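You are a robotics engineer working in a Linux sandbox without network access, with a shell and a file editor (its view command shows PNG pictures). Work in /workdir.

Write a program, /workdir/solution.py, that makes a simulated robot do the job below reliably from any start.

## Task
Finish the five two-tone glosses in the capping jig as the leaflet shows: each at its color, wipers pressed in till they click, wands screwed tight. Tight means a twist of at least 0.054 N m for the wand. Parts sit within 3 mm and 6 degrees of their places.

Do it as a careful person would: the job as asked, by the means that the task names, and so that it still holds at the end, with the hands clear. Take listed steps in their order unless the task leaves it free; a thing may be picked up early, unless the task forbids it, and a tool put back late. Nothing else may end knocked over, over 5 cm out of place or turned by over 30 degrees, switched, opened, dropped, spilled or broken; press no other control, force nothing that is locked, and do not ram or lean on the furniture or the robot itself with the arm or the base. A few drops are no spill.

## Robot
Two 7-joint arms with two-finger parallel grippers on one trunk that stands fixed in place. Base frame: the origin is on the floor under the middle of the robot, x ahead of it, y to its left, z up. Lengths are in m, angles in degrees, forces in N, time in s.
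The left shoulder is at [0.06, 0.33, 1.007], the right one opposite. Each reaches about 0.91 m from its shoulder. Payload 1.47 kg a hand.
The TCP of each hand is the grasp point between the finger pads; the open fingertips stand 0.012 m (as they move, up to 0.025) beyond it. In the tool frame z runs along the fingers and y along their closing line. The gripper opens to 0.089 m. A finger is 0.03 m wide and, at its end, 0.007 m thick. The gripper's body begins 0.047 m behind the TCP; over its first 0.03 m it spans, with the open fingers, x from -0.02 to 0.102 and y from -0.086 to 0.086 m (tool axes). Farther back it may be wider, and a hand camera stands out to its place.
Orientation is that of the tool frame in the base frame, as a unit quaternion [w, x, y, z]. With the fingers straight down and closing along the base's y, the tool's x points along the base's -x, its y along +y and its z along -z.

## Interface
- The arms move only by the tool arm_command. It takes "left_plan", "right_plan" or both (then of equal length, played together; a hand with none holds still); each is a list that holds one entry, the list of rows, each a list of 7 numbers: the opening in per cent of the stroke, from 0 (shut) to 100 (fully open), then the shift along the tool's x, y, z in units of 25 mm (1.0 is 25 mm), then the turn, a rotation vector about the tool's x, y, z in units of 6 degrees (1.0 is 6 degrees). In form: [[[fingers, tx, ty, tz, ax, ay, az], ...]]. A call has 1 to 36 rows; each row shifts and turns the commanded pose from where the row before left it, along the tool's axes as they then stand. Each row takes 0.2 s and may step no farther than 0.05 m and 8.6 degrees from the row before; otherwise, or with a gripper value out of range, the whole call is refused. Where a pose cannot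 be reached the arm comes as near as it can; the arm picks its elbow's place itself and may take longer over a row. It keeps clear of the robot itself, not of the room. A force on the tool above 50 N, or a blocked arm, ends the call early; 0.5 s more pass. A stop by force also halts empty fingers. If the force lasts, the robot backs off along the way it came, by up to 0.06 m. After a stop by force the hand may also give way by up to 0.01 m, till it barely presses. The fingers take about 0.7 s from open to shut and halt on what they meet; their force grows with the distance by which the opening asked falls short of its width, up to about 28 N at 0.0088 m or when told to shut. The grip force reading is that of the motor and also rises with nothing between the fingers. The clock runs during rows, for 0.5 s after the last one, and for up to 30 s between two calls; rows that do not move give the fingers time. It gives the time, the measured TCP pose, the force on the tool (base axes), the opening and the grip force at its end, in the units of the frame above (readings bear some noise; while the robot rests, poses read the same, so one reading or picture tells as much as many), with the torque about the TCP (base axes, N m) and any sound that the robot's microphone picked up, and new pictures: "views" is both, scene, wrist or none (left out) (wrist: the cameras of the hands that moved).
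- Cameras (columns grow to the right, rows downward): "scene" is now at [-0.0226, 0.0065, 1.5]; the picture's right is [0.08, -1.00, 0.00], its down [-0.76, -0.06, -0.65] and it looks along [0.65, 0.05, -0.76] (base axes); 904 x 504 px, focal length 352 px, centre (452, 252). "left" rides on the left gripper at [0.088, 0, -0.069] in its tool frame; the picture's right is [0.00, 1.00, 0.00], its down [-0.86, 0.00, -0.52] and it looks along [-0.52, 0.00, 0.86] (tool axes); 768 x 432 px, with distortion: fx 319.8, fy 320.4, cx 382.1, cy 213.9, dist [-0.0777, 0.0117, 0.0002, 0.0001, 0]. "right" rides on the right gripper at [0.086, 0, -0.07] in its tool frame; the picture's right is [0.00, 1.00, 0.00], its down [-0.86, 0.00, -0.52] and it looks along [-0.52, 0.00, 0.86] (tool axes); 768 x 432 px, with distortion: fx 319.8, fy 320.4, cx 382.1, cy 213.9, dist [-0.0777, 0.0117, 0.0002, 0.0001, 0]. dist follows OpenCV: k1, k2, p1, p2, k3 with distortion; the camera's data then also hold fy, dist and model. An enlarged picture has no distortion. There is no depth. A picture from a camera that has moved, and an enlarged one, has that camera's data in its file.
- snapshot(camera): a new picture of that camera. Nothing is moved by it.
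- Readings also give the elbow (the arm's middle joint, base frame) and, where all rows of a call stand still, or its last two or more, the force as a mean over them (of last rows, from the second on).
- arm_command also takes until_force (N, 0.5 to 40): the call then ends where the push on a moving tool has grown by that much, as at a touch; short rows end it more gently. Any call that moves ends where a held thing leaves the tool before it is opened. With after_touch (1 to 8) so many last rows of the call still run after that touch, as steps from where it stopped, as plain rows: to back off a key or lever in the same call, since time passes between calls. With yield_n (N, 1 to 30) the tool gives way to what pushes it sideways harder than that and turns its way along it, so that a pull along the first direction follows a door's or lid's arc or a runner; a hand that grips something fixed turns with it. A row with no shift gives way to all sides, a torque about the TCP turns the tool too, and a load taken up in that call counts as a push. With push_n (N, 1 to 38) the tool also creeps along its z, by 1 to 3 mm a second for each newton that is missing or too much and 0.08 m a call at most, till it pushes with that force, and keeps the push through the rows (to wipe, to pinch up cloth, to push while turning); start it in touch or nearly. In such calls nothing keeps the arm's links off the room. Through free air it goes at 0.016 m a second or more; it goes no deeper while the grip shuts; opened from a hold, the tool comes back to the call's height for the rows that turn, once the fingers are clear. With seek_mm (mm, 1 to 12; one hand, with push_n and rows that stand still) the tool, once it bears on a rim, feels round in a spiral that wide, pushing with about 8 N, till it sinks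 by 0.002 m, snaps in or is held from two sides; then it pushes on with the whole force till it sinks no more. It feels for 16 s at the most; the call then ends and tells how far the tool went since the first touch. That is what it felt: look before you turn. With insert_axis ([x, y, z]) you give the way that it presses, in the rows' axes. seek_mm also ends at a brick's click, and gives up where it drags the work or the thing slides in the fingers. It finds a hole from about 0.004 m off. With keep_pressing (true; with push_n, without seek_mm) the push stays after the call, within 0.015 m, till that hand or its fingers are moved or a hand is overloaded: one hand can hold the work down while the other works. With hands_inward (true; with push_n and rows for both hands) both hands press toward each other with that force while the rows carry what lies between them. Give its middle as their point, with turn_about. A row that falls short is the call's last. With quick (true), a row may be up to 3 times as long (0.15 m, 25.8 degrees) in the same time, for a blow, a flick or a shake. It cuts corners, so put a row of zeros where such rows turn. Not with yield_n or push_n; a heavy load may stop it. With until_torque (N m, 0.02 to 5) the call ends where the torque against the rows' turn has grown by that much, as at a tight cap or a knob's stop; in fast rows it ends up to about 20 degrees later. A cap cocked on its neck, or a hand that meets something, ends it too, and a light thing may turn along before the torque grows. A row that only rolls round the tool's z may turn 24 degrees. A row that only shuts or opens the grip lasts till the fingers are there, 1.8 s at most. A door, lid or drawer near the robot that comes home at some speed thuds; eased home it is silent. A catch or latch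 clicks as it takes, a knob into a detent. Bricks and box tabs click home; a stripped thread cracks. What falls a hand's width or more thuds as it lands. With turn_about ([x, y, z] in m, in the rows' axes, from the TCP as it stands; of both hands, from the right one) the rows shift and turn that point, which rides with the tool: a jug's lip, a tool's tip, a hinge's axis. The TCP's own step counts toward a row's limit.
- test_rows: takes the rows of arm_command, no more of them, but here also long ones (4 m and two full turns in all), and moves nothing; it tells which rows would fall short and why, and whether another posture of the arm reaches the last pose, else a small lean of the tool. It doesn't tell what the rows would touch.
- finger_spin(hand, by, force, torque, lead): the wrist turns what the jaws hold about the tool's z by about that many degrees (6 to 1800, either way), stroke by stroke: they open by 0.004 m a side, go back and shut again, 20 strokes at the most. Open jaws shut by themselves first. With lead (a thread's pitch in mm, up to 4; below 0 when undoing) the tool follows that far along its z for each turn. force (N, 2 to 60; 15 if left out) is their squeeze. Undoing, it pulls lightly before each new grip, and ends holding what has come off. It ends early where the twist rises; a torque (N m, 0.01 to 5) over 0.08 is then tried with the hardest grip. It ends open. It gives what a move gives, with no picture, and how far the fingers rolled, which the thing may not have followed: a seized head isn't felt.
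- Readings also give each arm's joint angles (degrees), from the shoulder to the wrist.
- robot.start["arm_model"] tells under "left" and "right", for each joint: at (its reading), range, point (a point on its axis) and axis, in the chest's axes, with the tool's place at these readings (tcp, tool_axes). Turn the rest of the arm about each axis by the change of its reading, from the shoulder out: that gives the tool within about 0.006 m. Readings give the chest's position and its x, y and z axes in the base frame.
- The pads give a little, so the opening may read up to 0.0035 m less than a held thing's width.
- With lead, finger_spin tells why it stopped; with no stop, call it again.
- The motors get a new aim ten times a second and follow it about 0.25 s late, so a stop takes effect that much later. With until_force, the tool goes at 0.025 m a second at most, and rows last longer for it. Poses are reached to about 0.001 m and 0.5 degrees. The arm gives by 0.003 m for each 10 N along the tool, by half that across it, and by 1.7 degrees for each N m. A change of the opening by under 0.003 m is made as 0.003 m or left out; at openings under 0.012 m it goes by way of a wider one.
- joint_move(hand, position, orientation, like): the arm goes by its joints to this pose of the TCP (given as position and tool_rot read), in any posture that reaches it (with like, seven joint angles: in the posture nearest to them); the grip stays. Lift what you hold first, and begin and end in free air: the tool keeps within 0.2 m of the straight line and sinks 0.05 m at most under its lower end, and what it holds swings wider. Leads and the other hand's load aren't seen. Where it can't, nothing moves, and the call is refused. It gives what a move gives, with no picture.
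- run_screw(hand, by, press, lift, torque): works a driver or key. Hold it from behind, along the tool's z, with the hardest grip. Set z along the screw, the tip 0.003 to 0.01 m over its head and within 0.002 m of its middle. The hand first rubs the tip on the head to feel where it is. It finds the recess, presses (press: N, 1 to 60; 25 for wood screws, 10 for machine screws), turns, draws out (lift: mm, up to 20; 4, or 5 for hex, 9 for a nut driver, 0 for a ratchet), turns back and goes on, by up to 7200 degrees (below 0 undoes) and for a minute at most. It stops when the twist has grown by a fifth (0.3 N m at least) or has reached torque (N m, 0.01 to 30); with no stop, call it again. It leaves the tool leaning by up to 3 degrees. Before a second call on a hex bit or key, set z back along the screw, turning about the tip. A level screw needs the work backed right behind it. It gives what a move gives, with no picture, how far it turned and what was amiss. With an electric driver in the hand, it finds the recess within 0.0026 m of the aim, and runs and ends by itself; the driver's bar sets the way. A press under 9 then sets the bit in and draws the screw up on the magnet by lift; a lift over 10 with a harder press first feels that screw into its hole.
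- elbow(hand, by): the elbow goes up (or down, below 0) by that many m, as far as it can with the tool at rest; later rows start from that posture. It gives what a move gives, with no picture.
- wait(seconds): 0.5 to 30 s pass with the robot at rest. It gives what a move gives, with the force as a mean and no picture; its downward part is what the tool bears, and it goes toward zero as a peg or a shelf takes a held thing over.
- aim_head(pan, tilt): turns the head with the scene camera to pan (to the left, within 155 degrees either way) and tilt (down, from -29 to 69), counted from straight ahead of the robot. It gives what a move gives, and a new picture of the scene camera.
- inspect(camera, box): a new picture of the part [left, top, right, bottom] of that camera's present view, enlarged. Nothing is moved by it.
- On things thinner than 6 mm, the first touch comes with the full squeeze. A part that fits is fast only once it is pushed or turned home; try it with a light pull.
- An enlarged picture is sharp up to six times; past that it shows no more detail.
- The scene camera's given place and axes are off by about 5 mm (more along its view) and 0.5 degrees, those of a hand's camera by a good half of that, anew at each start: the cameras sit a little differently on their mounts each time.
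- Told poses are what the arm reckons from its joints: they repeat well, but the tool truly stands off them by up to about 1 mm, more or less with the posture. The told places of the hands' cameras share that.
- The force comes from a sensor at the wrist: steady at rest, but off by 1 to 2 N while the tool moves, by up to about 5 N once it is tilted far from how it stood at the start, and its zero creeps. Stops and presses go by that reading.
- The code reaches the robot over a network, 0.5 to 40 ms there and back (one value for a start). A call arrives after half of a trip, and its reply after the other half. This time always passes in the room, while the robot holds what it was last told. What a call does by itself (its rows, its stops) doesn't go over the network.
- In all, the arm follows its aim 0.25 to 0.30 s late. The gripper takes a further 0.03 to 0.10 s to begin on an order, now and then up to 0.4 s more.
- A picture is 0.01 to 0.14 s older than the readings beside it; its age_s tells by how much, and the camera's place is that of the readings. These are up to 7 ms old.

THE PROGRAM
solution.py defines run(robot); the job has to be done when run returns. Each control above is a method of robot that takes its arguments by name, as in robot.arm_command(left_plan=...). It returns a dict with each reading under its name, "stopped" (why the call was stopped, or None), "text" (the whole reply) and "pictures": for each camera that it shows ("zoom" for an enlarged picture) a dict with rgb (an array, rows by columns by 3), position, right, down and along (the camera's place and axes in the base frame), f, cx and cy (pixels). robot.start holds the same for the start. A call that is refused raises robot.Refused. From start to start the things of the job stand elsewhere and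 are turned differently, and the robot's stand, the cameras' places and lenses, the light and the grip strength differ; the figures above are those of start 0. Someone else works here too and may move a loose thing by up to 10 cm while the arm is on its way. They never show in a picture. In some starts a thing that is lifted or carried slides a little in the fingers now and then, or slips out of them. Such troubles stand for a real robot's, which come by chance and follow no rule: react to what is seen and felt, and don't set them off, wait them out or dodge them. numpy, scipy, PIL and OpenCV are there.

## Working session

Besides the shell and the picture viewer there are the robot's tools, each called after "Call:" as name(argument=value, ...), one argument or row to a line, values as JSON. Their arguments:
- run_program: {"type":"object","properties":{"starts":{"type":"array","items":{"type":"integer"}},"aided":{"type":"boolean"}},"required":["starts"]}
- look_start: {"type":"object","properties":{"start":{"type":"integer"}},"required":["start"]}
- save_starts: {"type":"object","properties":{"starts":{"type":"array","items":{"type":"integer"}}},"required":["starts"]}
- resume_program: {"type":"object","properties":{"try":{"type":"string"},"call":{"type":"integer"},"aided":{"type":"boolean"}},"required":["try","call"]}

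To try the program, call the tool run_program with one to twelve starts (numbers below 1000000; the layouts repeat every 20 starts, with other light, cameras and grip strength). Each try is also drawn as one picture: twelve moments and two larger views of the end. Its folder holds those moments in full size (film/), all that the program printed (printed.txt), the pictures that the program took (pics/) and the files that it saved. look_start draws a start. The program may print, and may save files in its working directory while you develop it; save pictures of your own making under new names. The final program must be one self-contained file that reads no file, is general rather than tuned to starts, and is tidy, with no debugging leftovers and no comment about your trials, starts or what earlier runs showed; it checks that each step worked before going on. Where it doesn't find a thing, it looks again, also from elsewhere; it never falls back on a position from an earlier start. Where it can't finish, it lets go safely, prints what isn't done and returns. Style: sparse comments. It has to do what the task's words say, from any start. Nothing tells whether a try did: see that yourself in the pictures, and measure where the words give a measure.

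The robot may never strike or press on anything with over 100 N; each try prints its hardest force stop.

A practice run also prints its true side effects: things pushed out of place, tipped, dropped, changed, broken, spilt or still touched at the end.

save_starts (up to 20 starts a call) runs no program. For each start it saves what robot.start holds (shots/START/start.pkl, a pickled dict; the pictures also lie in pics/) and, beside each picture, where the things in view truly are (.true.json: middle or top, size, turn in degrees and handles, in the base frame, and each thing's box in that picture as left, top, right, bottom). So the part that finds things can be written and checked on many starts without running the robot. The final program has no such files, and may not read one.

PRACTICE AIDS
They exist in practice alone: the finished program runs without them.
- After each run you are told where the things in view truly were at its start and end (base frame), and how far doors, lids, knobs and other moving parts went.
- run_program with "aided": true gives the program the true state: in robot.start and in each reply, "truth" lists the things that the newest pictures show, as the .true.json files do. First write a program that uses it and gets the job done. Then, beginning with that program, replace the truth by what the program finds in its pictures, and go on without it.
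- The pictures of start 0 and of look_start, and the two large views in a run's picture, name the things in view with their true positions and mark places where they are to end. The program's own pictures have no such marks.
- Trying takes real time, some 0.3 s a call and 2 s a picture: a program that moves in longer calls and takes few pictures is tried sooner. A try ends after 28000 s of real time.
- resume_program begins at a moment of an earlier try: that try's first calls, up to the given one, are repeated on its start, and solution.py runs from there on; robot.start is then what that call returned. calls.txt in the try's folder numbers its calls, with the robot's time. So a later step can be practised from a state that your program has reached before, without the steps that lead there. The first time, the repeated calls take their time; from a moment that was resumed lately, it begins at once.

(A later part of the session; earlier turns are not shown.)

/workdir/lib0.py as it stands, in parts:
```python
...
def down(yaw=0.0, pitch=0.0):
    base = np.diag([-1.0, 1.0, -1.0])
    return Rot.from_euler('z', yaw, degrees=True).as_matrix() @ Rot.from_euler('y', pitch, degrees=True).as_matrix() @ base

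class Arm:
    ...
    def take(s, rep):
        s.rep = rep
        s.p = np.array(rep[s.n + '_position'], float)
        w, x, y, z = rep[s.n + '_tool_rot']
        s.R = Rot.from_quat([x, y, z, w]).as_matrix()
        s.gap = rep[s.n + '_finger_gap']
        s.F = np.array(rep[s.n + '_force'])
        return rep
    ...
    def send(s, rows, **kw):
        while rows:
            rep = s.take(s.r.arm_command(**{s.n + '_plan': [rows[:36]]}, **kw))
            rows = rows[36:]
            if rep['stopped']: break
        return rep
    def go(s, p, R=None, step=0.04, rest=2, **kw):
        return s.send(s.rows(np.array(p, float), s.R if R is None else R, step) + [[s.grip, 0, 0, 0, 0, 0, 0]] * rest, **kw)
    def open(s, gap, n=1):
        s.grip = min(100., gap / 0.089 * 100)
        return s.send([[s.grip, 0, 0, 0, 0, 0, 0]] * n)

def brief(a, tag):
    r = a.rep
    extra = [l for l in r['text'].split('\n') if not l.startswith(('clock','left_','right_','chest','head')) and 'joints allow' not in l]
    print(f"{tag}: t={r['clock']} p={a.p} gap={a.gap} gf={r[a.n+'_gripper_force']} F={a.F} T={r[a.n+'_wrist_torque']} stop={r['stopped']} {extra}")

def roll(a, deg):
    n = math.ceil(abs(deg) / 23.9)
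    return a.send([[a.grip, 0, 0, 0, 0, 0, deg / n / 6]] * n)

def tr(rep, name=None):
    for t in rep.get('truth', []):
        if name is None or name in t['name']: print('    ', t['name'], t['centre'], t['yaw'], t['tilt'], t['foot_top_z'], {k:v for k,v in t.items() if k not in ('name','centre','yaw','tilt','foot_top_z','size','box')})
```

View /workdir/v/a.png

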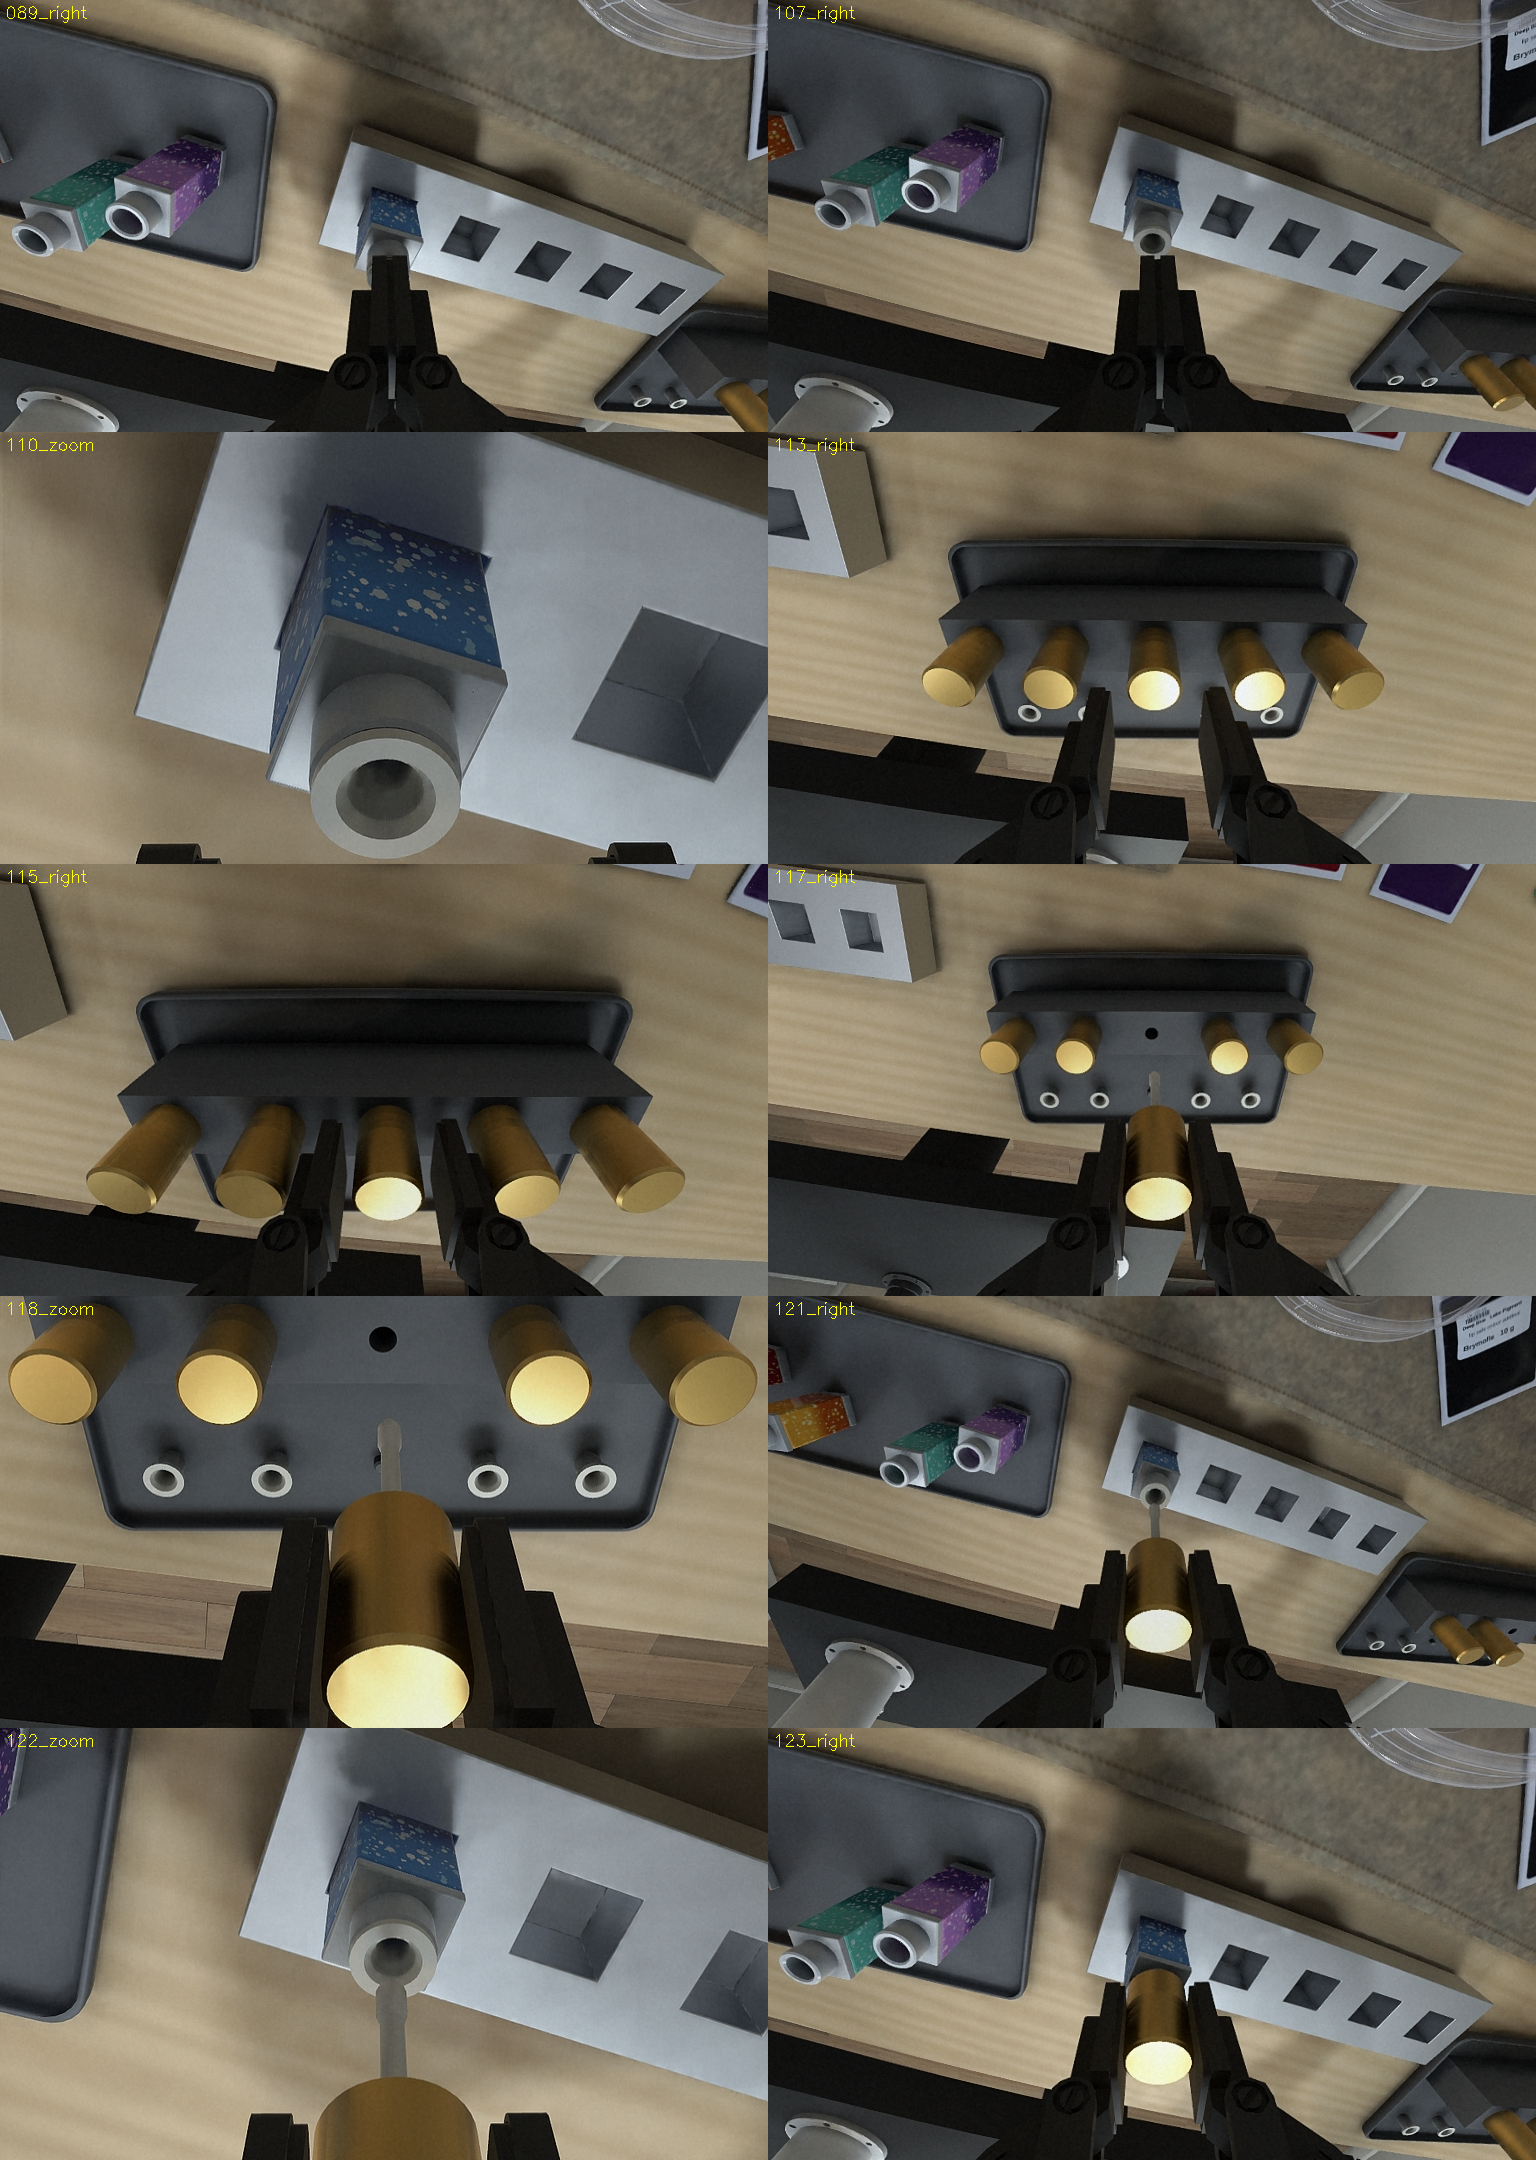

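```bash
cd /workdir; cat lib0.py > solution.py; cat >> solution.py <<'EOF'
def run(robot):
    L, R = Arm(robot, 'left'), Arm(robot, 'right')
    L.grip = 40; R.grip = 31
    n = np.array([0.525, 0.05, 0.844])
    R.go(n + [0, 0, 0.06], down(200)); R.open(0.0)
    R.go(n + [0, 0, 0.026], down(200)); brief(R, 'over')
    for f in (10, 16, 20, 24, 28, 32):
        R.send([[0] * 7] * 15, push_n=f, keep_pressing=True); brief(R, f'press {f}')
        print({k: v for k, v in R.rep.items() if not k.startswith(('left','right','chest','text','truth'))})
    r = R.go(n + [0, 0, 0.06], down(200), views='wrist'); tr(r, 'wiper')
    R.open(0.034)
    r = robot.inspect(camera='right', box=[304,150,464,260])
    Rw = down(190)
    w = np.array([0.49, -0.356, 0.85])
    R.go([0.525, 0.0, 0.95], Rw)
    R.go(w + [0, 0, 0.1], Rw)
    R.go(w + [0, 0, 0.04], Rw)
    R.go(w + [0, 0, 0.006], Rw); brief(R, 'at wand')
    R.open(0.018); brief(R, 'grip')
    r = R.go(w + [0, 0, 0.1], Rw); brief(R, 'up')
    Rw = down(200)
    R.go([0.525, 0.05, 0.95], Rw)
    r = R.go([0.525, 0.05, 0.94], Rw); brief(R, 'over')
    r = R.go([0.525, 0.05, 0.85], Rw, step=0.004, rest=0, until_force=3, views='wrist'); brief(R, 'in'); tr(r, 'wand')
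    R.open(0.032); r = robot.snapshot(camera='right'); tr(r, 'wand')
    for i in range(4):
        R.take(robot.finger_spin(hand='right', by=360, force=15, torque=0.07, lead=2.0)); brief(R, 'spin')
        print({k: v for k, v in R.rep.items() if not k.startswith(('left','right','chest','text','truth'))})
        r = robot.snapshot(camera='right'); tr(r, 'wand')
EOF
```

```text
(no output)
```

Call:
resume_program(
  try="005_start7",
  call=69,
  aided=true,
)

```text
start 7: the program ran to its end; ended at 206 s after 31 calls; force stops 0; side effects: none; picture: runs/007_start7/film.png
truly, at the start (base frame, m): glitter gloss barrel middle [0.502, 0.25, 0.799], turned -94.0 degrees; glitter gloss barrel middle [0.508, 0.158, 0.799], turned -90.0 degrees; glitter gloss barrel middle [0.497, 0.341, 0.799], turned -86.0 degrees; glitter gloss barrel middle [0.481, 0.202, 0.799], turned -82.0 degrees; glitter gloss barrel middle [0.476, 0.294, 0.799], turned -78.0 degrees; wiper middle [0.396, -0.278, 0.772], turned -80.0 degrees; wand middle [0.475, -0.265, 0.809], turned -80.0 degrees; wiper middle [0.404, -0.324, 0.772], turned -80.0 degrees; wand middle [0.482, -0.31, 0.809], turned -80.0 degrees; wiper middle [0.411, -0.369, 0.772], turned -80.0 degrees; wand middle [0.49, -0.356, 0.809], turned -80.0 degrees; wiper middle [0.419, -0.414, 0.772], turned -80.0 degrees; wand middle [0.498, -0.401, 0.809], turned -80.0 degrees; wiper middle [0.426, -0.46, 0.772], turned -80.0 degrees; wand middle [0.505, -0.447, 0.809], turned -80.0 degrees; filled tube tray middle [0.49, 0.249, 0.766], turned -86.0 degrees
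truly, at the end (base frame, m): glitter gloss barrel middle [0.525, 0.05, 0.805], turned -90.0 degrees; glitter gloss barrel middle [0.508, 0.158, 0.799], turned -90.0 degrees; glitter gloss barrel middle [0.497, 0.341, 0.799], turned -86.0 degrees; glitter gloss barrel middle [0.481, 0.202, 0.799], turned -83.0 degrees; glitter gloss barrel middle [0.476, 0.294, 0.799], turned -78.0 degrees; wiper middle [0.396, -0.277, 0.772], turned -81.0 degrees; wand middle [0.475, -0.265, 0.809], turned -81.0 degrees; wiper middle [0.403, -0.323, 0.772], turned -81.0 degrees; wand middle [0.482, -0.31, 0.809], turned -81.0 degrees; wiper middle [0.525, 0.05, 0.835], turned -96.0 degrees; wand middle [0.525, 0.05, 0.825], turned 100.0 degrees; wiper middle [0.418, -0.414, 0.772], turned -81.0 degrees; wand middle [0.497, -0.401, 0.809], turned -81.0 degrees; wiper middle [0.426, -0.459, 0.772], turned -81.0 degrees; wand middle [0.505, -0.446, 0.809], turned -81.0 degrees; capping jig middle [0.525, -0.05, 0.777], turned -90.0 degrees
[0.1 0.  0.4] T=[0.01, 0.03, 0.0] stop=None ['fingers rolled: 360.0', 'strokes: 4']
{'stopped': None, 'clock': 159.9, 'fingers rolled': 360.0, 'strokes': 4, 'pictures': {}}
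     wand [0.475, -0.265, 0.809] -81.0 0 [0.767, 0.85] {}
     wand [0.482, -0.31, 0.809] -81.0 0 [0.767, 0.85] {}
     wand [0.525, 0.05, 0.827] -80.0 0 [0.785, 0.868] {}
     wand [0.497, -0.401, 0.809] -81.0 0 [0.767, 0.85] {}
     wand [0.505, -0.446, 0.809] -81.0 0 [0.767, 0.85] {}
spin: t=183.4 p=[0.5259 0.0494 0.8738] gap=0.0356 gf=0.1 F=[0.  0.1 0.5] T=[-0.03, 0.02, -0.01] stop=the twist at the wrist rose to the torque asked for ['fingers rolled: 164.0', 'strokes: 4', 'stopped: the twist at the wrist rose to the torque asked for']
{'stopped': 'the twist at the wrist rose to the torque asked for', 'clock': 183.4, 'fingers rolled': 164.0, 'strokes': 4, 'pictures': {}}
     wand [0.475, -0.265, 0.809] -81.0 0 [0.767, 0.85] {}
     wand [0.482, -0.31, 0.809] -81.0 0 [0.767, 0.85] {}
     wand [0.525, 0.05, 0.825] 101.0 0 [0.783, 0.867] {}
     wand [0.497, -0.401, 0.809] -81.0 0 [0.767, 0.85] {}
     wand [0.505, -0.446, 0.809] -81.0 0 [0.767, 0.85] {}
spin: t=194.5 p=[0.5262 0.0492 0.8738] gap=0.0356 gf=0.0 F=[0.1 0.2 0.4] T=[-0.03, 0.01, 0.0] stop=the twist at the wrist rose to the torque asked for ['fingers rolled: 2.0', 'strokes: 2', 'stopped: the twist at the wrist rose to the torque asked for']
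{'stopped': 'the twist at the wrist rose to the torque asked for', 'clock': 194.5, 'fingers rolled': 2.0, 'strokes': 2, 'pictures': {}}
     wand [0.475, -0.265, 0.809] -81.0 0 [0.767, 0.85] {}
     wand [0.482, -0.31, 0.809] -81.0 0 [0.767, 0.85] {}
     wand [0.525, 0.05, 0.825] 100.0 0 [0.783, 0.867] {}
     wand [0.497, -0.401, 0.809] -81.0 0 [0.767, 0.85] {}
     wand [0.505, -0.446, 0.809] -81.0 0 [0.767, 0.85] {}
spin: t=205.9 p=[0.5258 0.0491 0.874 ] gap=0.0356 gf=0.0 F=[0.1 0.2 0.4] T=[-0.03, 0.02, -0.01] stop=the twist at the wrist rose to the torque asked for ['fingers rolled: 2.0', 'strokes: 2', 'stopped: the twist at the wrist rose to the torque asked for']
{'stopped': 'the twist at the wrist rose to the torque asked for', 'clock': 205.9, 'fingers rolled': 2.0, 'strokes': 2, 'pictures': {}}
     wand [0.475, -0.265, 0.809] -81.0 0 [0.767, 0.85] {}
     wand [0.482, -0.31, 0.809] -81.0 0 [0.767, 0.85] {}
     wand [0.525, 0.05, 0.825] 100.0 0 [0.783, 0.867] {}
     wand [0.497, -0.401, 0.809] -81.0 0 [0.767, 0.85] {}
     wand [0.505, -0.446, 0.809] -81.0 0 [0.767, 0.85] {}
```

```bash
cd /workdir/runs/007_start7; grep -v -e '0.809\]' -e '0.772\]' -e 'wand tray' printed.txt | cut -c1-700 ;  cat calls.txt | tail -15
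```

```text
over: t=90.7 p=[0.5249 0.0503 0.8695] gap=0.0 gf=21.9 F=[-0.2 -0.1  0.1] T=[0.01, -0.02, -0.01] stop=None []
press 10: t=94.3 p=[0.5259 0.0509 0.8682] gap=0.0 gf=22.3 F=[-3.2 -1.7 10.1] T=[-0.04, 0.1, -0.01] stop=None []
{'stopped': None, 'clock': 94.3, 'pictures': {}}
press 16: t=97.8 p=[0.5266 0.0512 0.8675] gap=0.0 gf=22.0 F=[-4.3 -3.  14.5] T=[-0.08, 0.16, -0.01] stop=None ['heard: snap']
{'stopped': None, 'clock': 97.8, 'heard': 'snap', 'pictures': {}}
press 20: t=101.3 p=[0.5265 0.0514 0.8674] gap=0.0 gf=22.8 F=[-5.7 -4.7 19.8] T=[-0.16, 0.21, 0.0] stop=None []
{'stopped': None, 'clock': 101.3, 'pictures': {}}
press 24: t=104.9 p=[0.527  0.0517 0.8674] gap=0.0 gf=22.6 F=[-7.8 -6.6 24.5] T=[-0.2, 0.29, 0.0] stop=None []
{'stopped': None, 'clock': 104.9, 'pictures': {}}
press 28: t=108.4 p=[0.5271 0.0518 0.8673] gap=0.0 gf=22.1 F=[-9.  -7.6 27.6] T=[-0.24, 0.34, 0.0] stop=None []
{'stopped': None, 'clock': 108.4, 'pictures': {}}
press 32: t=112.0 p=[0.5272 0.052  0.8673] gap=0.0 gf=21.8 F=[-10.8  -8.9  32.1] T=[-0.29, 0.38, -0.01] stop=None []
{'stopped': None, 'clock': 112.0, 'pictures': {}}
     wiper [0.525, 0.05, 0.835] -96.0 0 [0.827, 0.843] {}
at wand: t=121.0 p=[ 0.4914 -0.3563  0.8562] gap=0.034 gf=0.0 F=[-0.1  0.1  0.2] T=[-0.02, -0.02, -0.01] stop=None []
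grip: t=121.9 p=[ 0.4913 -0.3563  0.8562] gap=0.0239 gf=21.6 F=[-0.1  0.   0.2] T=[-0.01, -0.01, -0.01] stop=None []
up: t=123.5 p=[ 0.4889 -0.3554  0.9504] gap=0.0239 gf=21.4 F=[0.  0.  0.1] T=[0.0, -0.01, -0.01] stop=None []
over: t=127.7 p=[0.5249 0.0498 0.9396] gap=0.0237 gf=17.1 F=[-0.1 -0.1  0.2] T=[0.01, 0.0, -0.02] stop=None []
in: t=131.8 p=[0.5251 0.0502 0.8768] gap=0.0237 gf=16.6 F=[0.4 0.4 0.9] T=[-0.01, 0.0, 0.0] stop=stopped in row 18 (right hand): the force on the tool changed by as much as was asked; the commanded pose now lies on the row's line, as far along as the tool got ["stopped in row 18 (right hand): the force on the tool changed by as much as was asked; the commanded pose now lies on the row's line, as far along as the tool got"]
     wand [0.524, 0.05, 0.83] -80.0 1 [0.788, 0.871] {}
     wand [0.525, 0.05, 0.829] -80.0 0 [0.788, 0.871] {}
spin: t=159.9 p=[0.5249 0.05   0.8749] gap=0.0356 gf=0.0 F=[0.1 0.  0.4] T=[0.01, 0.03, 0.0] stop=None ['fingers rolled: 360.0', 'strokes: 4']
{'stopped': None, 'clock': 159.9, 'fingers rolled': 360.0, 'strokes': 4, 'pictures': {}}
     wand [0.525, 0.05, 0.827] -80.0 0 [0.785, 0.868] {}
spin: t=183.4 p=[0.5259 0.0494 0.8738] gap=0.0356 gf=0.1 F=[0.  0.1 0.5] T=[-0.03, 0.02, -0.01] stop=the twist at the wrist rose to the torque asked for ['fingers rolled: 164.0', 'strokes: 4', 'stopped: the twist at the wrist rose to the torque asked for']
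{'stopped': 'the twist at the wrist rose to the torque asked for', 'clock': 183.4, 'fingers rolled': 164.0, 'strokes': 4, 'pictures': {}}
     wand [0.525, 0.05, 0.825] 101.0 0 [0.783, 0.867] {}
spin: t=194.5 p=[0.5262 0.0492 0.8738] gap=0.0356 gf=0.0 F=[0.1 0.2 0.4] T=[-0.03, 0.01, 0.0] stop=the twist at the wrist rose to the torque asked for ['fingers rolled: 2.0', 'strokes: 2', 'stopped: the twist at the wrist rose to the torque asked for']
{'stopped': 'the twist at the wrist rose to the torque asked for', 'clock': 194.5, 'fingers rolled': 2.0, 'strokes': 2, 'pictures': {}}
     wand [0.525, 0.05, 0.825] 100.0 0 [0.783, 0.867] {}
spin: t=205.9 p=[0.5258 0.0491 0.874 ] gap=0.0356 gf=0.0 F=[0.1 0.2 0.4] T=[-0.03, 0.02, -0.01] stop=the twist at the wrist rose to the torque asked for ['fingers rolled: 2.0', 'strokes: 2', 'stopped: the twist at the wrist rose to the torque asked for']
{'stopped': 'the twist at the wrist rose to the torque asked for', 'clock': 205.9, 'fingers rolled': 2.0, 'strokes': 2, 'pictures': {}}
     wand [0.525, 0.05, 0.825] 100.0 0 [0.783, 0.867] {}
86 121.9 s arm_command
87 123.5 s arm_command
88 126.6 s arm_command
89 127.7 s arm_command
90 131.8 s arm_command
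91 132.8 s arm_command
92 132.8 s snapshot
93 159.9 s finger_spin
94 159.9 s snapshot
95 183.4 s finger_spin
96 183.4 s snapshot
97 194.5 s finger_spin
98 194.5 s snapshot
99 205.9 s finger_spin
100 205.9 s snapshot
```

```bash
cd /workdir; cat lib0.py > solution.py; cat >> solution.py <<'EOF'
def run(robot):
    L, R = Arm(robot, 'left'), Arm(robot, 'right')
    R.open(0.0)
    def tw(d, tag):
        R.send([[0, 0, 0, 0, 0, 0, d / 6]] + [[0] * 7] * 5)
        yaw = math.degrees(math.atan2(R.R[1, 0], R.R[0, 0]))
        print(tag, 'yaw %.1f' % yaw, R.rep['right_wrist_torque'], R.F, R.p, R.rep.get('heard'), R.gap, R.rep['right_gripper_force'])
    tw(0, 'zero'); tw(0, 'zero'); tw(0, 'zero')
    for i in range(14): tw(-0.5 if i < 6 else -2, 'undo')
    tr(robot.snapshot(camera='right'), 'wand')
    for i in range(36):
        tw(2, 'tighten')
        if i % 12 == 11: tr(robot.snapshot(camera='right'), 'wand')
EOF
```

```text
(no output)
```

Call:
resume_program(
  try="007_start7",
  call=96,
  aided=true,
)

```text
start 7: the program ran to its end; ended at 277 s after 58 calls; force stops 0; side effects: wand is still touched; picture: runs/008_start7/film.png
truly, at the start (base frame, m): glitter gloss barrel middle [0.502, 0.25, 0.799], turned -94.0 degrees; glitter gloss barrel middle [0.508, 0.158, 0.799], turned -90.0 degrees; glitter gloss barrel middle [0.497, 0.341, 0.799], turned -86.0 degrees; glitter gloss barrel middle [0.481, 0.202, 0.799], turned -82.0 degrees; glitter gloss barrel middle [0.476, 0.294, 0.799], turned -78.0 degrees; wiper middle [0.396, -0.278, 0.772], turned -80.0 degrees; wand middle [0.475, -0.265, 0.809], turned -80.0 degrees; wiper middle [0.404, -0.324, 0.772], turned -80.0 degrees; wand middle [0.482, -0.31, 0.809],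 turned -80.0 degrees; wiper middle [0.411, -0.369, 0.772], turned -80.0 degrees; wand middle [0.49, -0.356, 0.809], turned -80.0 degrees; wiper middle [0.419, -0.414, 0.772], turned -80.0 degrees; wand middle [0.498, -0.401, 0.809], turned -80.0 degrees; wiper middle [0.426, -0.46, 0.772], turned -80.0 degrees; wand middle [0.505, -0.447, 0.809], turned -80.0 degrees; filled tube tray middle [0.49, 0.249, 0.766], turned -86.0 degrees
truly, at the end (base frame, m): glitter gloss barrel middle [0.525, 0.05, 0.806], turned -92.0 degrees; glitter gloss barrel middle [0.508, 0.158, 0.799], turned -90.0 degrees; glitter gloss barrel middle [0.497, 0.341, 0.799], turned -86.0 degrees; glitter gloss barrel middle [0.481, 0.202, 0.799], turned -83.0 degrees; glitter gloss barrel middle [0.476, 0.294, 0.799], turned -78.0 degrees; wiper middle [0.396, -0.277, 0.772], turned -81.0 degrees; wand middle [0.475, -0.265, 0.809], turned -81.0 degrees; wiper middle [0.403, -0.323, 0.772], turned -81.0 degrees; wand middle [0.482, -0.31, 0.809], turned -81.0 degrees; wiper middle [0.525, 0.05, 0.835], turned -99.0 degrees; wand middle [0.525, 0.05, 0.825], turned 107.0 degrees; wiper middle [0.418, -0.414, 0.772], turned -81.0 degrees; wand middle [0.497, -0.401, 0.809], turned -81.0 degrees; wiper middle [0.426, -0.459, 0.772], turned -81.0 degrees; wand middle [0.505, -0.446, 0.809], turned -81.0 degrees; capping jig middle [0.525, -0.05, 0.777], turned -90.0 degrees
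ghten yaw 7.2 [-0.05, 0.08, 0.35] [0.4 0.  0.5] [0.5258 0.0509 0.8736] None 0.0237 27.8
tighten yaw 5.2 [-0.03, 0.11, 0.38] [0.8 0.  0.4] [0.5258 0.0509 0.8736] None 0.0237 28.3
tighten yaw 3.5 [0.02, 0.13, 0.42] [0.5 0.4 0.5] [0.5257 0.0511 0.8736] None 0.0237 28.2
tighten yaw 1.6 [-0.05, 0.13, 0.46] [0.5 0.1 0.6] [0.5257 0.051  0.8736] None 0.0237 27.8
tighten yaw -0.6 [-0.04, 0.08, 0.42] [1.  0.  0.5] [0.5258 0.0509 0.8737] None 0.0239 27.5
tighten yaw -2.6 [0.01, 0.1, 0.41] [0.8 0.5 0.2] [0.5256 0.0512 0.8737] None 0.0239 27.7
tighten yaw -4.5 [-0.02, 0.12, 0.4] [ 0.9 -0.2  0.4] [0.5256 0.0511 0.8737] None 0.0239 27.9
tighten yaw -6.7 [-0.04, 0.1, 0.36] [0.7 0.  0.2] [0.5257 0.0509 0.8736] None 0.0239 27.6
tighten yaw -8.7 [0.01, 0.07, 0.3] [1.  0.4 0.2] [0.5258 0.051  0.8736] None 0.0239 27.7
     wand [0.475, -0.265, 0.809] -81.0 0 [0.767, 0.85] {}
     wand [0.482, -0.31, 0.809] -81.0 0 [0.767, 0.85] {}
     wand [0.525, 0.05, 0.825] 107.0 1 [0.783, 0.867] {}
     wand [0.497, -0.401, 0.809] -81.0 0 [0.767, 0.85] {}
     wand [0.505, -0.446, 0.809] -81.0 0 [0.767, 0.85] {}
tighten yaw -10.9 [-0.05, 0.04, 0.28] [ 1.5 -0.3  0.3] [0.5261 0.0509 0.8737] None 0.0239 28.1
tighten yaw -12.9 [-0.02, 0.11, 0.3] [ 0.9 -0.1  0.3] [0.5259 0.051  0.8736] None 0.0237 28.0
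tighten yaw -14.9 [0.0, 0.12, 0.33] [ 0.7 -0.1  0.4] [0.5258 0.0509 0.8736] None 0.0237 28.0
tighten yaw -16.7 [-0.02, 0.07, 0.37] [ 0.7 -0.2  0.4] [0.5259 0.0509 0.8736] None 0.0237 27.8
tighten yaw -18.6 [-0.06, 0.09, 0.41] [0.7 0.  0.4] [0.5259 0.0508 0.8736] None 0.0237 28.0
tighten yaw -20.4 [0.01, 0.06, 0.45] [0.5 0.2 0.4] [0.5259 0.0509 0.8736] None 0.0237 27.9
tighten yaw -22.5 [-0.03, 0.07, 0.43] [ 0.9 -0.3  0.2] [0.526  0.0508 0.8736] None 0.0239 27.5
tighten yaw -24.4 [-0.02, 0.07, 0.41] [0.1 0.  0.4] [0.5259 0.0508 0.8736] None 0.0239 28.2
tighten yaw -26.6 [-0.1, 0.0, 0.36] [ 1.  -1.1  0.4] [0.5259 0.0509 0.8736] None 0.0239 28.4
tighten yaw -28.4 [-0.02, 0.1, 0.37] [0.3 0.  0.3] [0.5257 0.0509 0.8736] None 0.0239 27.4
tighten yaw -30.5 [-0.01, 0.05, 0.35] [0.4 0.1 0.2] [0.5258 0.0509 0.8735] None 0.0239 27.3
tighten yaw -32.6 [-0.03, 0.07, 0.32] [0.4 0.1 0.4] [0.5258 0.0509 0.8735] None 0.0239 28.3
     wand [0.475, -0.265, 0.809] -81.0 0 [0.767, 0.85] {}
     wand [0.482, -0.31, 0.809] -81.0 0 [0.767, 0.85] {}
     wand [0.525, 0.05, 0.825] 107.0 1 [0.783, 0.867] {}
     wand [0.497, -0.401, 0.809] -81.0 0 [0.767, 0.85] {}
     wand [0.505, -0.446, 0.809] -81.0 0 [0.767, 0.85] {}
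```

```bash
cd /workdir/runs/008_start7; grep -v -e '0.809\]' -e '0.772\]' -e 'wand tray' printed.txt | cut -c1-700 | head -40
```

```text
zero yaw 19.7 [-0.04, 0.01, -0.01] [0.1 0.1 0.5] [0.5259 0.0511 0.8736] None 0.0239 28.1
zero yaw 19.7 [-0.04, 0.01, -0.01] [0.1 0.1 0.5] [0.5259 0.0511 0.8736] None 0.0239 28.0
zero yaw 19.7 [-0.04, 0.02, 0.0] [0.1 0.1 0.6] [0.5259 0.0511 0.8736] None 0.0239 27.5
undo yaw 20.1 [-0.01, 0.04, -0.07] [0.3 0.  0.4] [0.5259 0.0511 0.8736] None 0.0239 27.9
undo yaw 20.4 [-0.01, 0.03, -0.09] [0.1 0.1 0.4] [0.5259 0.051  0.8736] None 0.0239 28.3
undo yaw 20.9 [-0.01, 0.01, -0.11] [0.  0.  0.4] [0.5259 0.051  0.8736] None 0.0239 27.9
undo yaw 21.6 [0.0, 0.01, -0.11] [0.  0.  0.4] [0.5259 0.0509 0.8736] None 0.0239 27.7
undo yaw 21.8 [-0.01, 0.02, -0.1] [0.  0.1 0.4] [0.5259 0.0509 0.8736] None 0.0239 27.7
undo yaw 22.4 [-0.02, 0.02, -0.1] [0.  0.2 0.3] [0.5259 0.0509 0.8736] None 0.0239 27.8
undo yaw 24.4 [-0.03, 0.01, -0.1] [-0.1  0.2  0.4] [0.5259 0.0509 0.8736] None 0.0239 27.7
undo yaw 26.6 [-0.02, 0.03, -0.1] [0.2 0.1 0.4] [0.5259 0.0509 0.8737] None 0.0239 28.1
undo yaw 28.6 [-0.02, 0.03, -0.1] [0.2 0.2 0.4] [0.5259 0.0509 0.8737] None 0.0239 27.6
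undo yaw 30.5 [-0.02, 0.03, -0.08] [0.1 0.3 0.3] [0.5259 0.0509 0.8737] None 0.0239 28.5
undo yaw 32.4 [-0.04, 0.06, -0.07] [0.3 0.4 0.3] [0.5259 0.0509 0.8737] None 0.0239 28.1
undo yaw 34.5 [-0.04, 0.03, -0.07] [0.  0.3 0.5] [0.5259 0.0509 0.8737] None 0.0239 28.1
undo yaw 36.6 [-0.03, 0.02, -0.05] [0.  0.2 0.3] [0.5258 0.0509 0.8737] None 0.0239 28.2
undo yaw 38.5 [-0.06, 0.02, -0.05] [0.1 0.4 0.3] [0.5258 0.0509 0.8738] None 0.0239 27.8
     wand [0.525, 0.05, 0.825] 130.0 0 [0.784, 0.867] {}
tighten yaw 36.5 [-0.05, 0.01, 0.0] [0.3 0.3 0.3] [0.5258 0.0509 0.8738] None 0.0239 28.1
tighten yaw 34.7 [-0.07, 0.02, -0.01] [0.2 0.3 0.4] [0.5259 0.0509 0.8738] None 0.0239 27.7
tighten yaw 32.8 [-0.05, 0.02, 0.03] [0.1 0.3 0.4] [0.5259 0.0509 0.8737] None 0.0239 28.0
tighten yaw 30.7 [-0.06, 0.04, 0.05] [0.2 0.3 0.3] [0.5259 0.0508 0.8737] None 0.0239 27.6
tighten yaw 28.8 [-0.06, 0.05, 0.05] [0.3 0.2 0.3] [0.5259 0.0508 0.8737] None 0.0239 28.3
tighten yaw 26.7 [-0.06, 0.02, 0.06] [0.2 0.3 0.3] [0.5259 0.0508 0.8737] None 0.0239 28.0
tighten yaw 24.8 [-0.07, 0.06, 0.06] [0.3 0.3 0.4] [0.5259 0.0508 0.8737] None 0.0239 27.9
tighten yaw 23.0 [0.03, 0.11, 0.07] [-0.3  1.1  0.5] [0.5257 0.0511 0.8737] None 0.0239 27.7
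tighten yaw 20.8 [-0.04, 0.07, 0.09] [0.3 0.4 0.3] [0.5258 0.0509 0.8737] None 0.0239 28.4
tighten yaw 18.9 [-0.05, 0.05, 0.08] [0.4 0.2 0.5] [0.5259 0.0509 0.8736] None 0.0239 28.6
tighten yaw 17.1 [-0.05, 0.05, 0.08] [0.4 0.2 0.5] [0.5259 0.0509 0.8736] None 0.0239 28.2
tighten yaw 15.3 [-0.03, 0.09, 0.32] [0.3 0.3 0.4] [0.5258 0.0511 0.8736] None 0.0239 28.4
     wand [0.525, 0.05, 0.825] 107.0 0 [0.783, 0.867] {}
tighten yaw 13.3 [-0.05, 0.09, 0.32] [0.4 0.1 0.4] [0.5258 0.051  0.8736] None 0.0239 27.9
tighten yaw 11.4 [-0.08, 0.08, 0.31] [0.7 0.2 0.4] [0.5258 0.0509 0.8736] None 0.0239 27.8
tighten yaw 9.2 [-0.08, 0.08, 0.3] [0.7 0.1 0.5] [0.5258 0.0509 0.8736] None 0.0237 28.1
tighten yaw 7.2 [-0.05, 0.08, 0.35] [0.4 0.  0.5] [0.5258 0.0509 0.8736] None 0.0237 27.8
tighten yaw 5.2 [-0.03, 0.11, 0.38] [0.8 0.  0.4] [0.5258 0.0509 0.8736] None 0.0237 28.3
tighten yaw 3.5 [0.02, 0.13, 0.42] [0.5 0.4 0.5] [0.5257 0.0511 0.8736] None 0.0237 28.2
tighten yaw 1.6 [-0.05, 0.13, 0.46] [0.5 0.1 0.6] [0.5257 0.051  0.8736] None 0.0237 27.8
tighten yaw -0.6 [-0.04, 0.08, 0.42] [1.  0.  0.5] [0.5258 0.0509 0.8737] None 0.0239 27.5
tighten yaw -2.6 [0.01, 0.1, 0.41] [0.8 0.5 0.2] [0.5256 0.0512 0.8737] None 0.0239 27.7
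```

```bash
cd /workdir; cat lib0.py > solution.py; cat >> solution.py <<'EOF'
import pickle
def run(robot):
    L, R = Arm(robot, 'left'), Arm(robot, 'right')
    log = []
    def shot(a, tag, box=None):
        r = robot.snapshot(camera=a.n) if box is None else robot.inspect(camera=a.n, box=box)
        pic = list(r['pictures'].values())[0]
        log.append(dict(tag=tag, hand=a.n, pic=pic, p=a.p, R=a.R, gap=a.gap, truth=r.get('truth'), keys=[k for k in r]))
        return r
    for a, s in ((L, 1), (R, -1)):
        a.go([a.p[0], a.p[1], 1.1], rest=0)
        a.go([0.40, a.p[1]*0.5 + 0.15 * s, 1.1], rest=0)
        j7 = a.rep[a.n + '_joint angles'][6]
        roll(a, 180 * np.sign(j7) * s)
        a.go([0.38, 0.33 * s, 1.08], down(180))
    L.go([0.5, 0.05, 1.0], down(180, 31))
    r = shot(L, 'over')
    B = np.array([t['centre'] for t in robot.start['truth'] + r['truth'] if 'barrel' in t['name']]).mean(0)
    J = [t['centre'] for t in r['truth'] if 'jig' in t['name']]
    print('jig', J, B)
    J = np.array(J[0]) if J else np.array([B[0] + 0.04, B[1] - 0.28, 0.777])
    for a, s in ((L, 1), (R, -1)):
        a.go([J[0] - 0.09, J[1], 0.95], down(180, 31))
        a.go([J[0] - 0.09, J[1], 0.85], down(180, 31))
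        shot(a, 'full')
        for gap in (0.089, 0.05, 0.02):
            a.open(gap); a.send([[a.grip] + [0] * 6] * 2)
            if gap > 0.08:
                shot(a, 'fL', [100, 250, 340, 385]); shot(a, 'fR', [424, 250, 664, 385])
            else:
                shot(a, 'f', [242, 240, 522, 397])
        a.open(0.089)
        for yaw, tilt, dx, dy, z in ((180, 31, -0.06, 0, 0.86), (150, 20, -0.03, 0.03 * s, 0.88), (215, 35, -0.04, 0.03 * s, 0.9)):
            a.go([J[0] + dx, J[1] + dy, z], down(yaw, tilt)); brief(a, 'view')
            shot(a, 'jig', [142, 10, 622, 280])
        a.go([a.p[0], a.p[1], 1.0])
        a.go([0.38, 0.33 * s, 1.08], down(180))
    pickle.dump(log, open('log.pkl', 'wb'))
EOF
```

```text
(no output)
```

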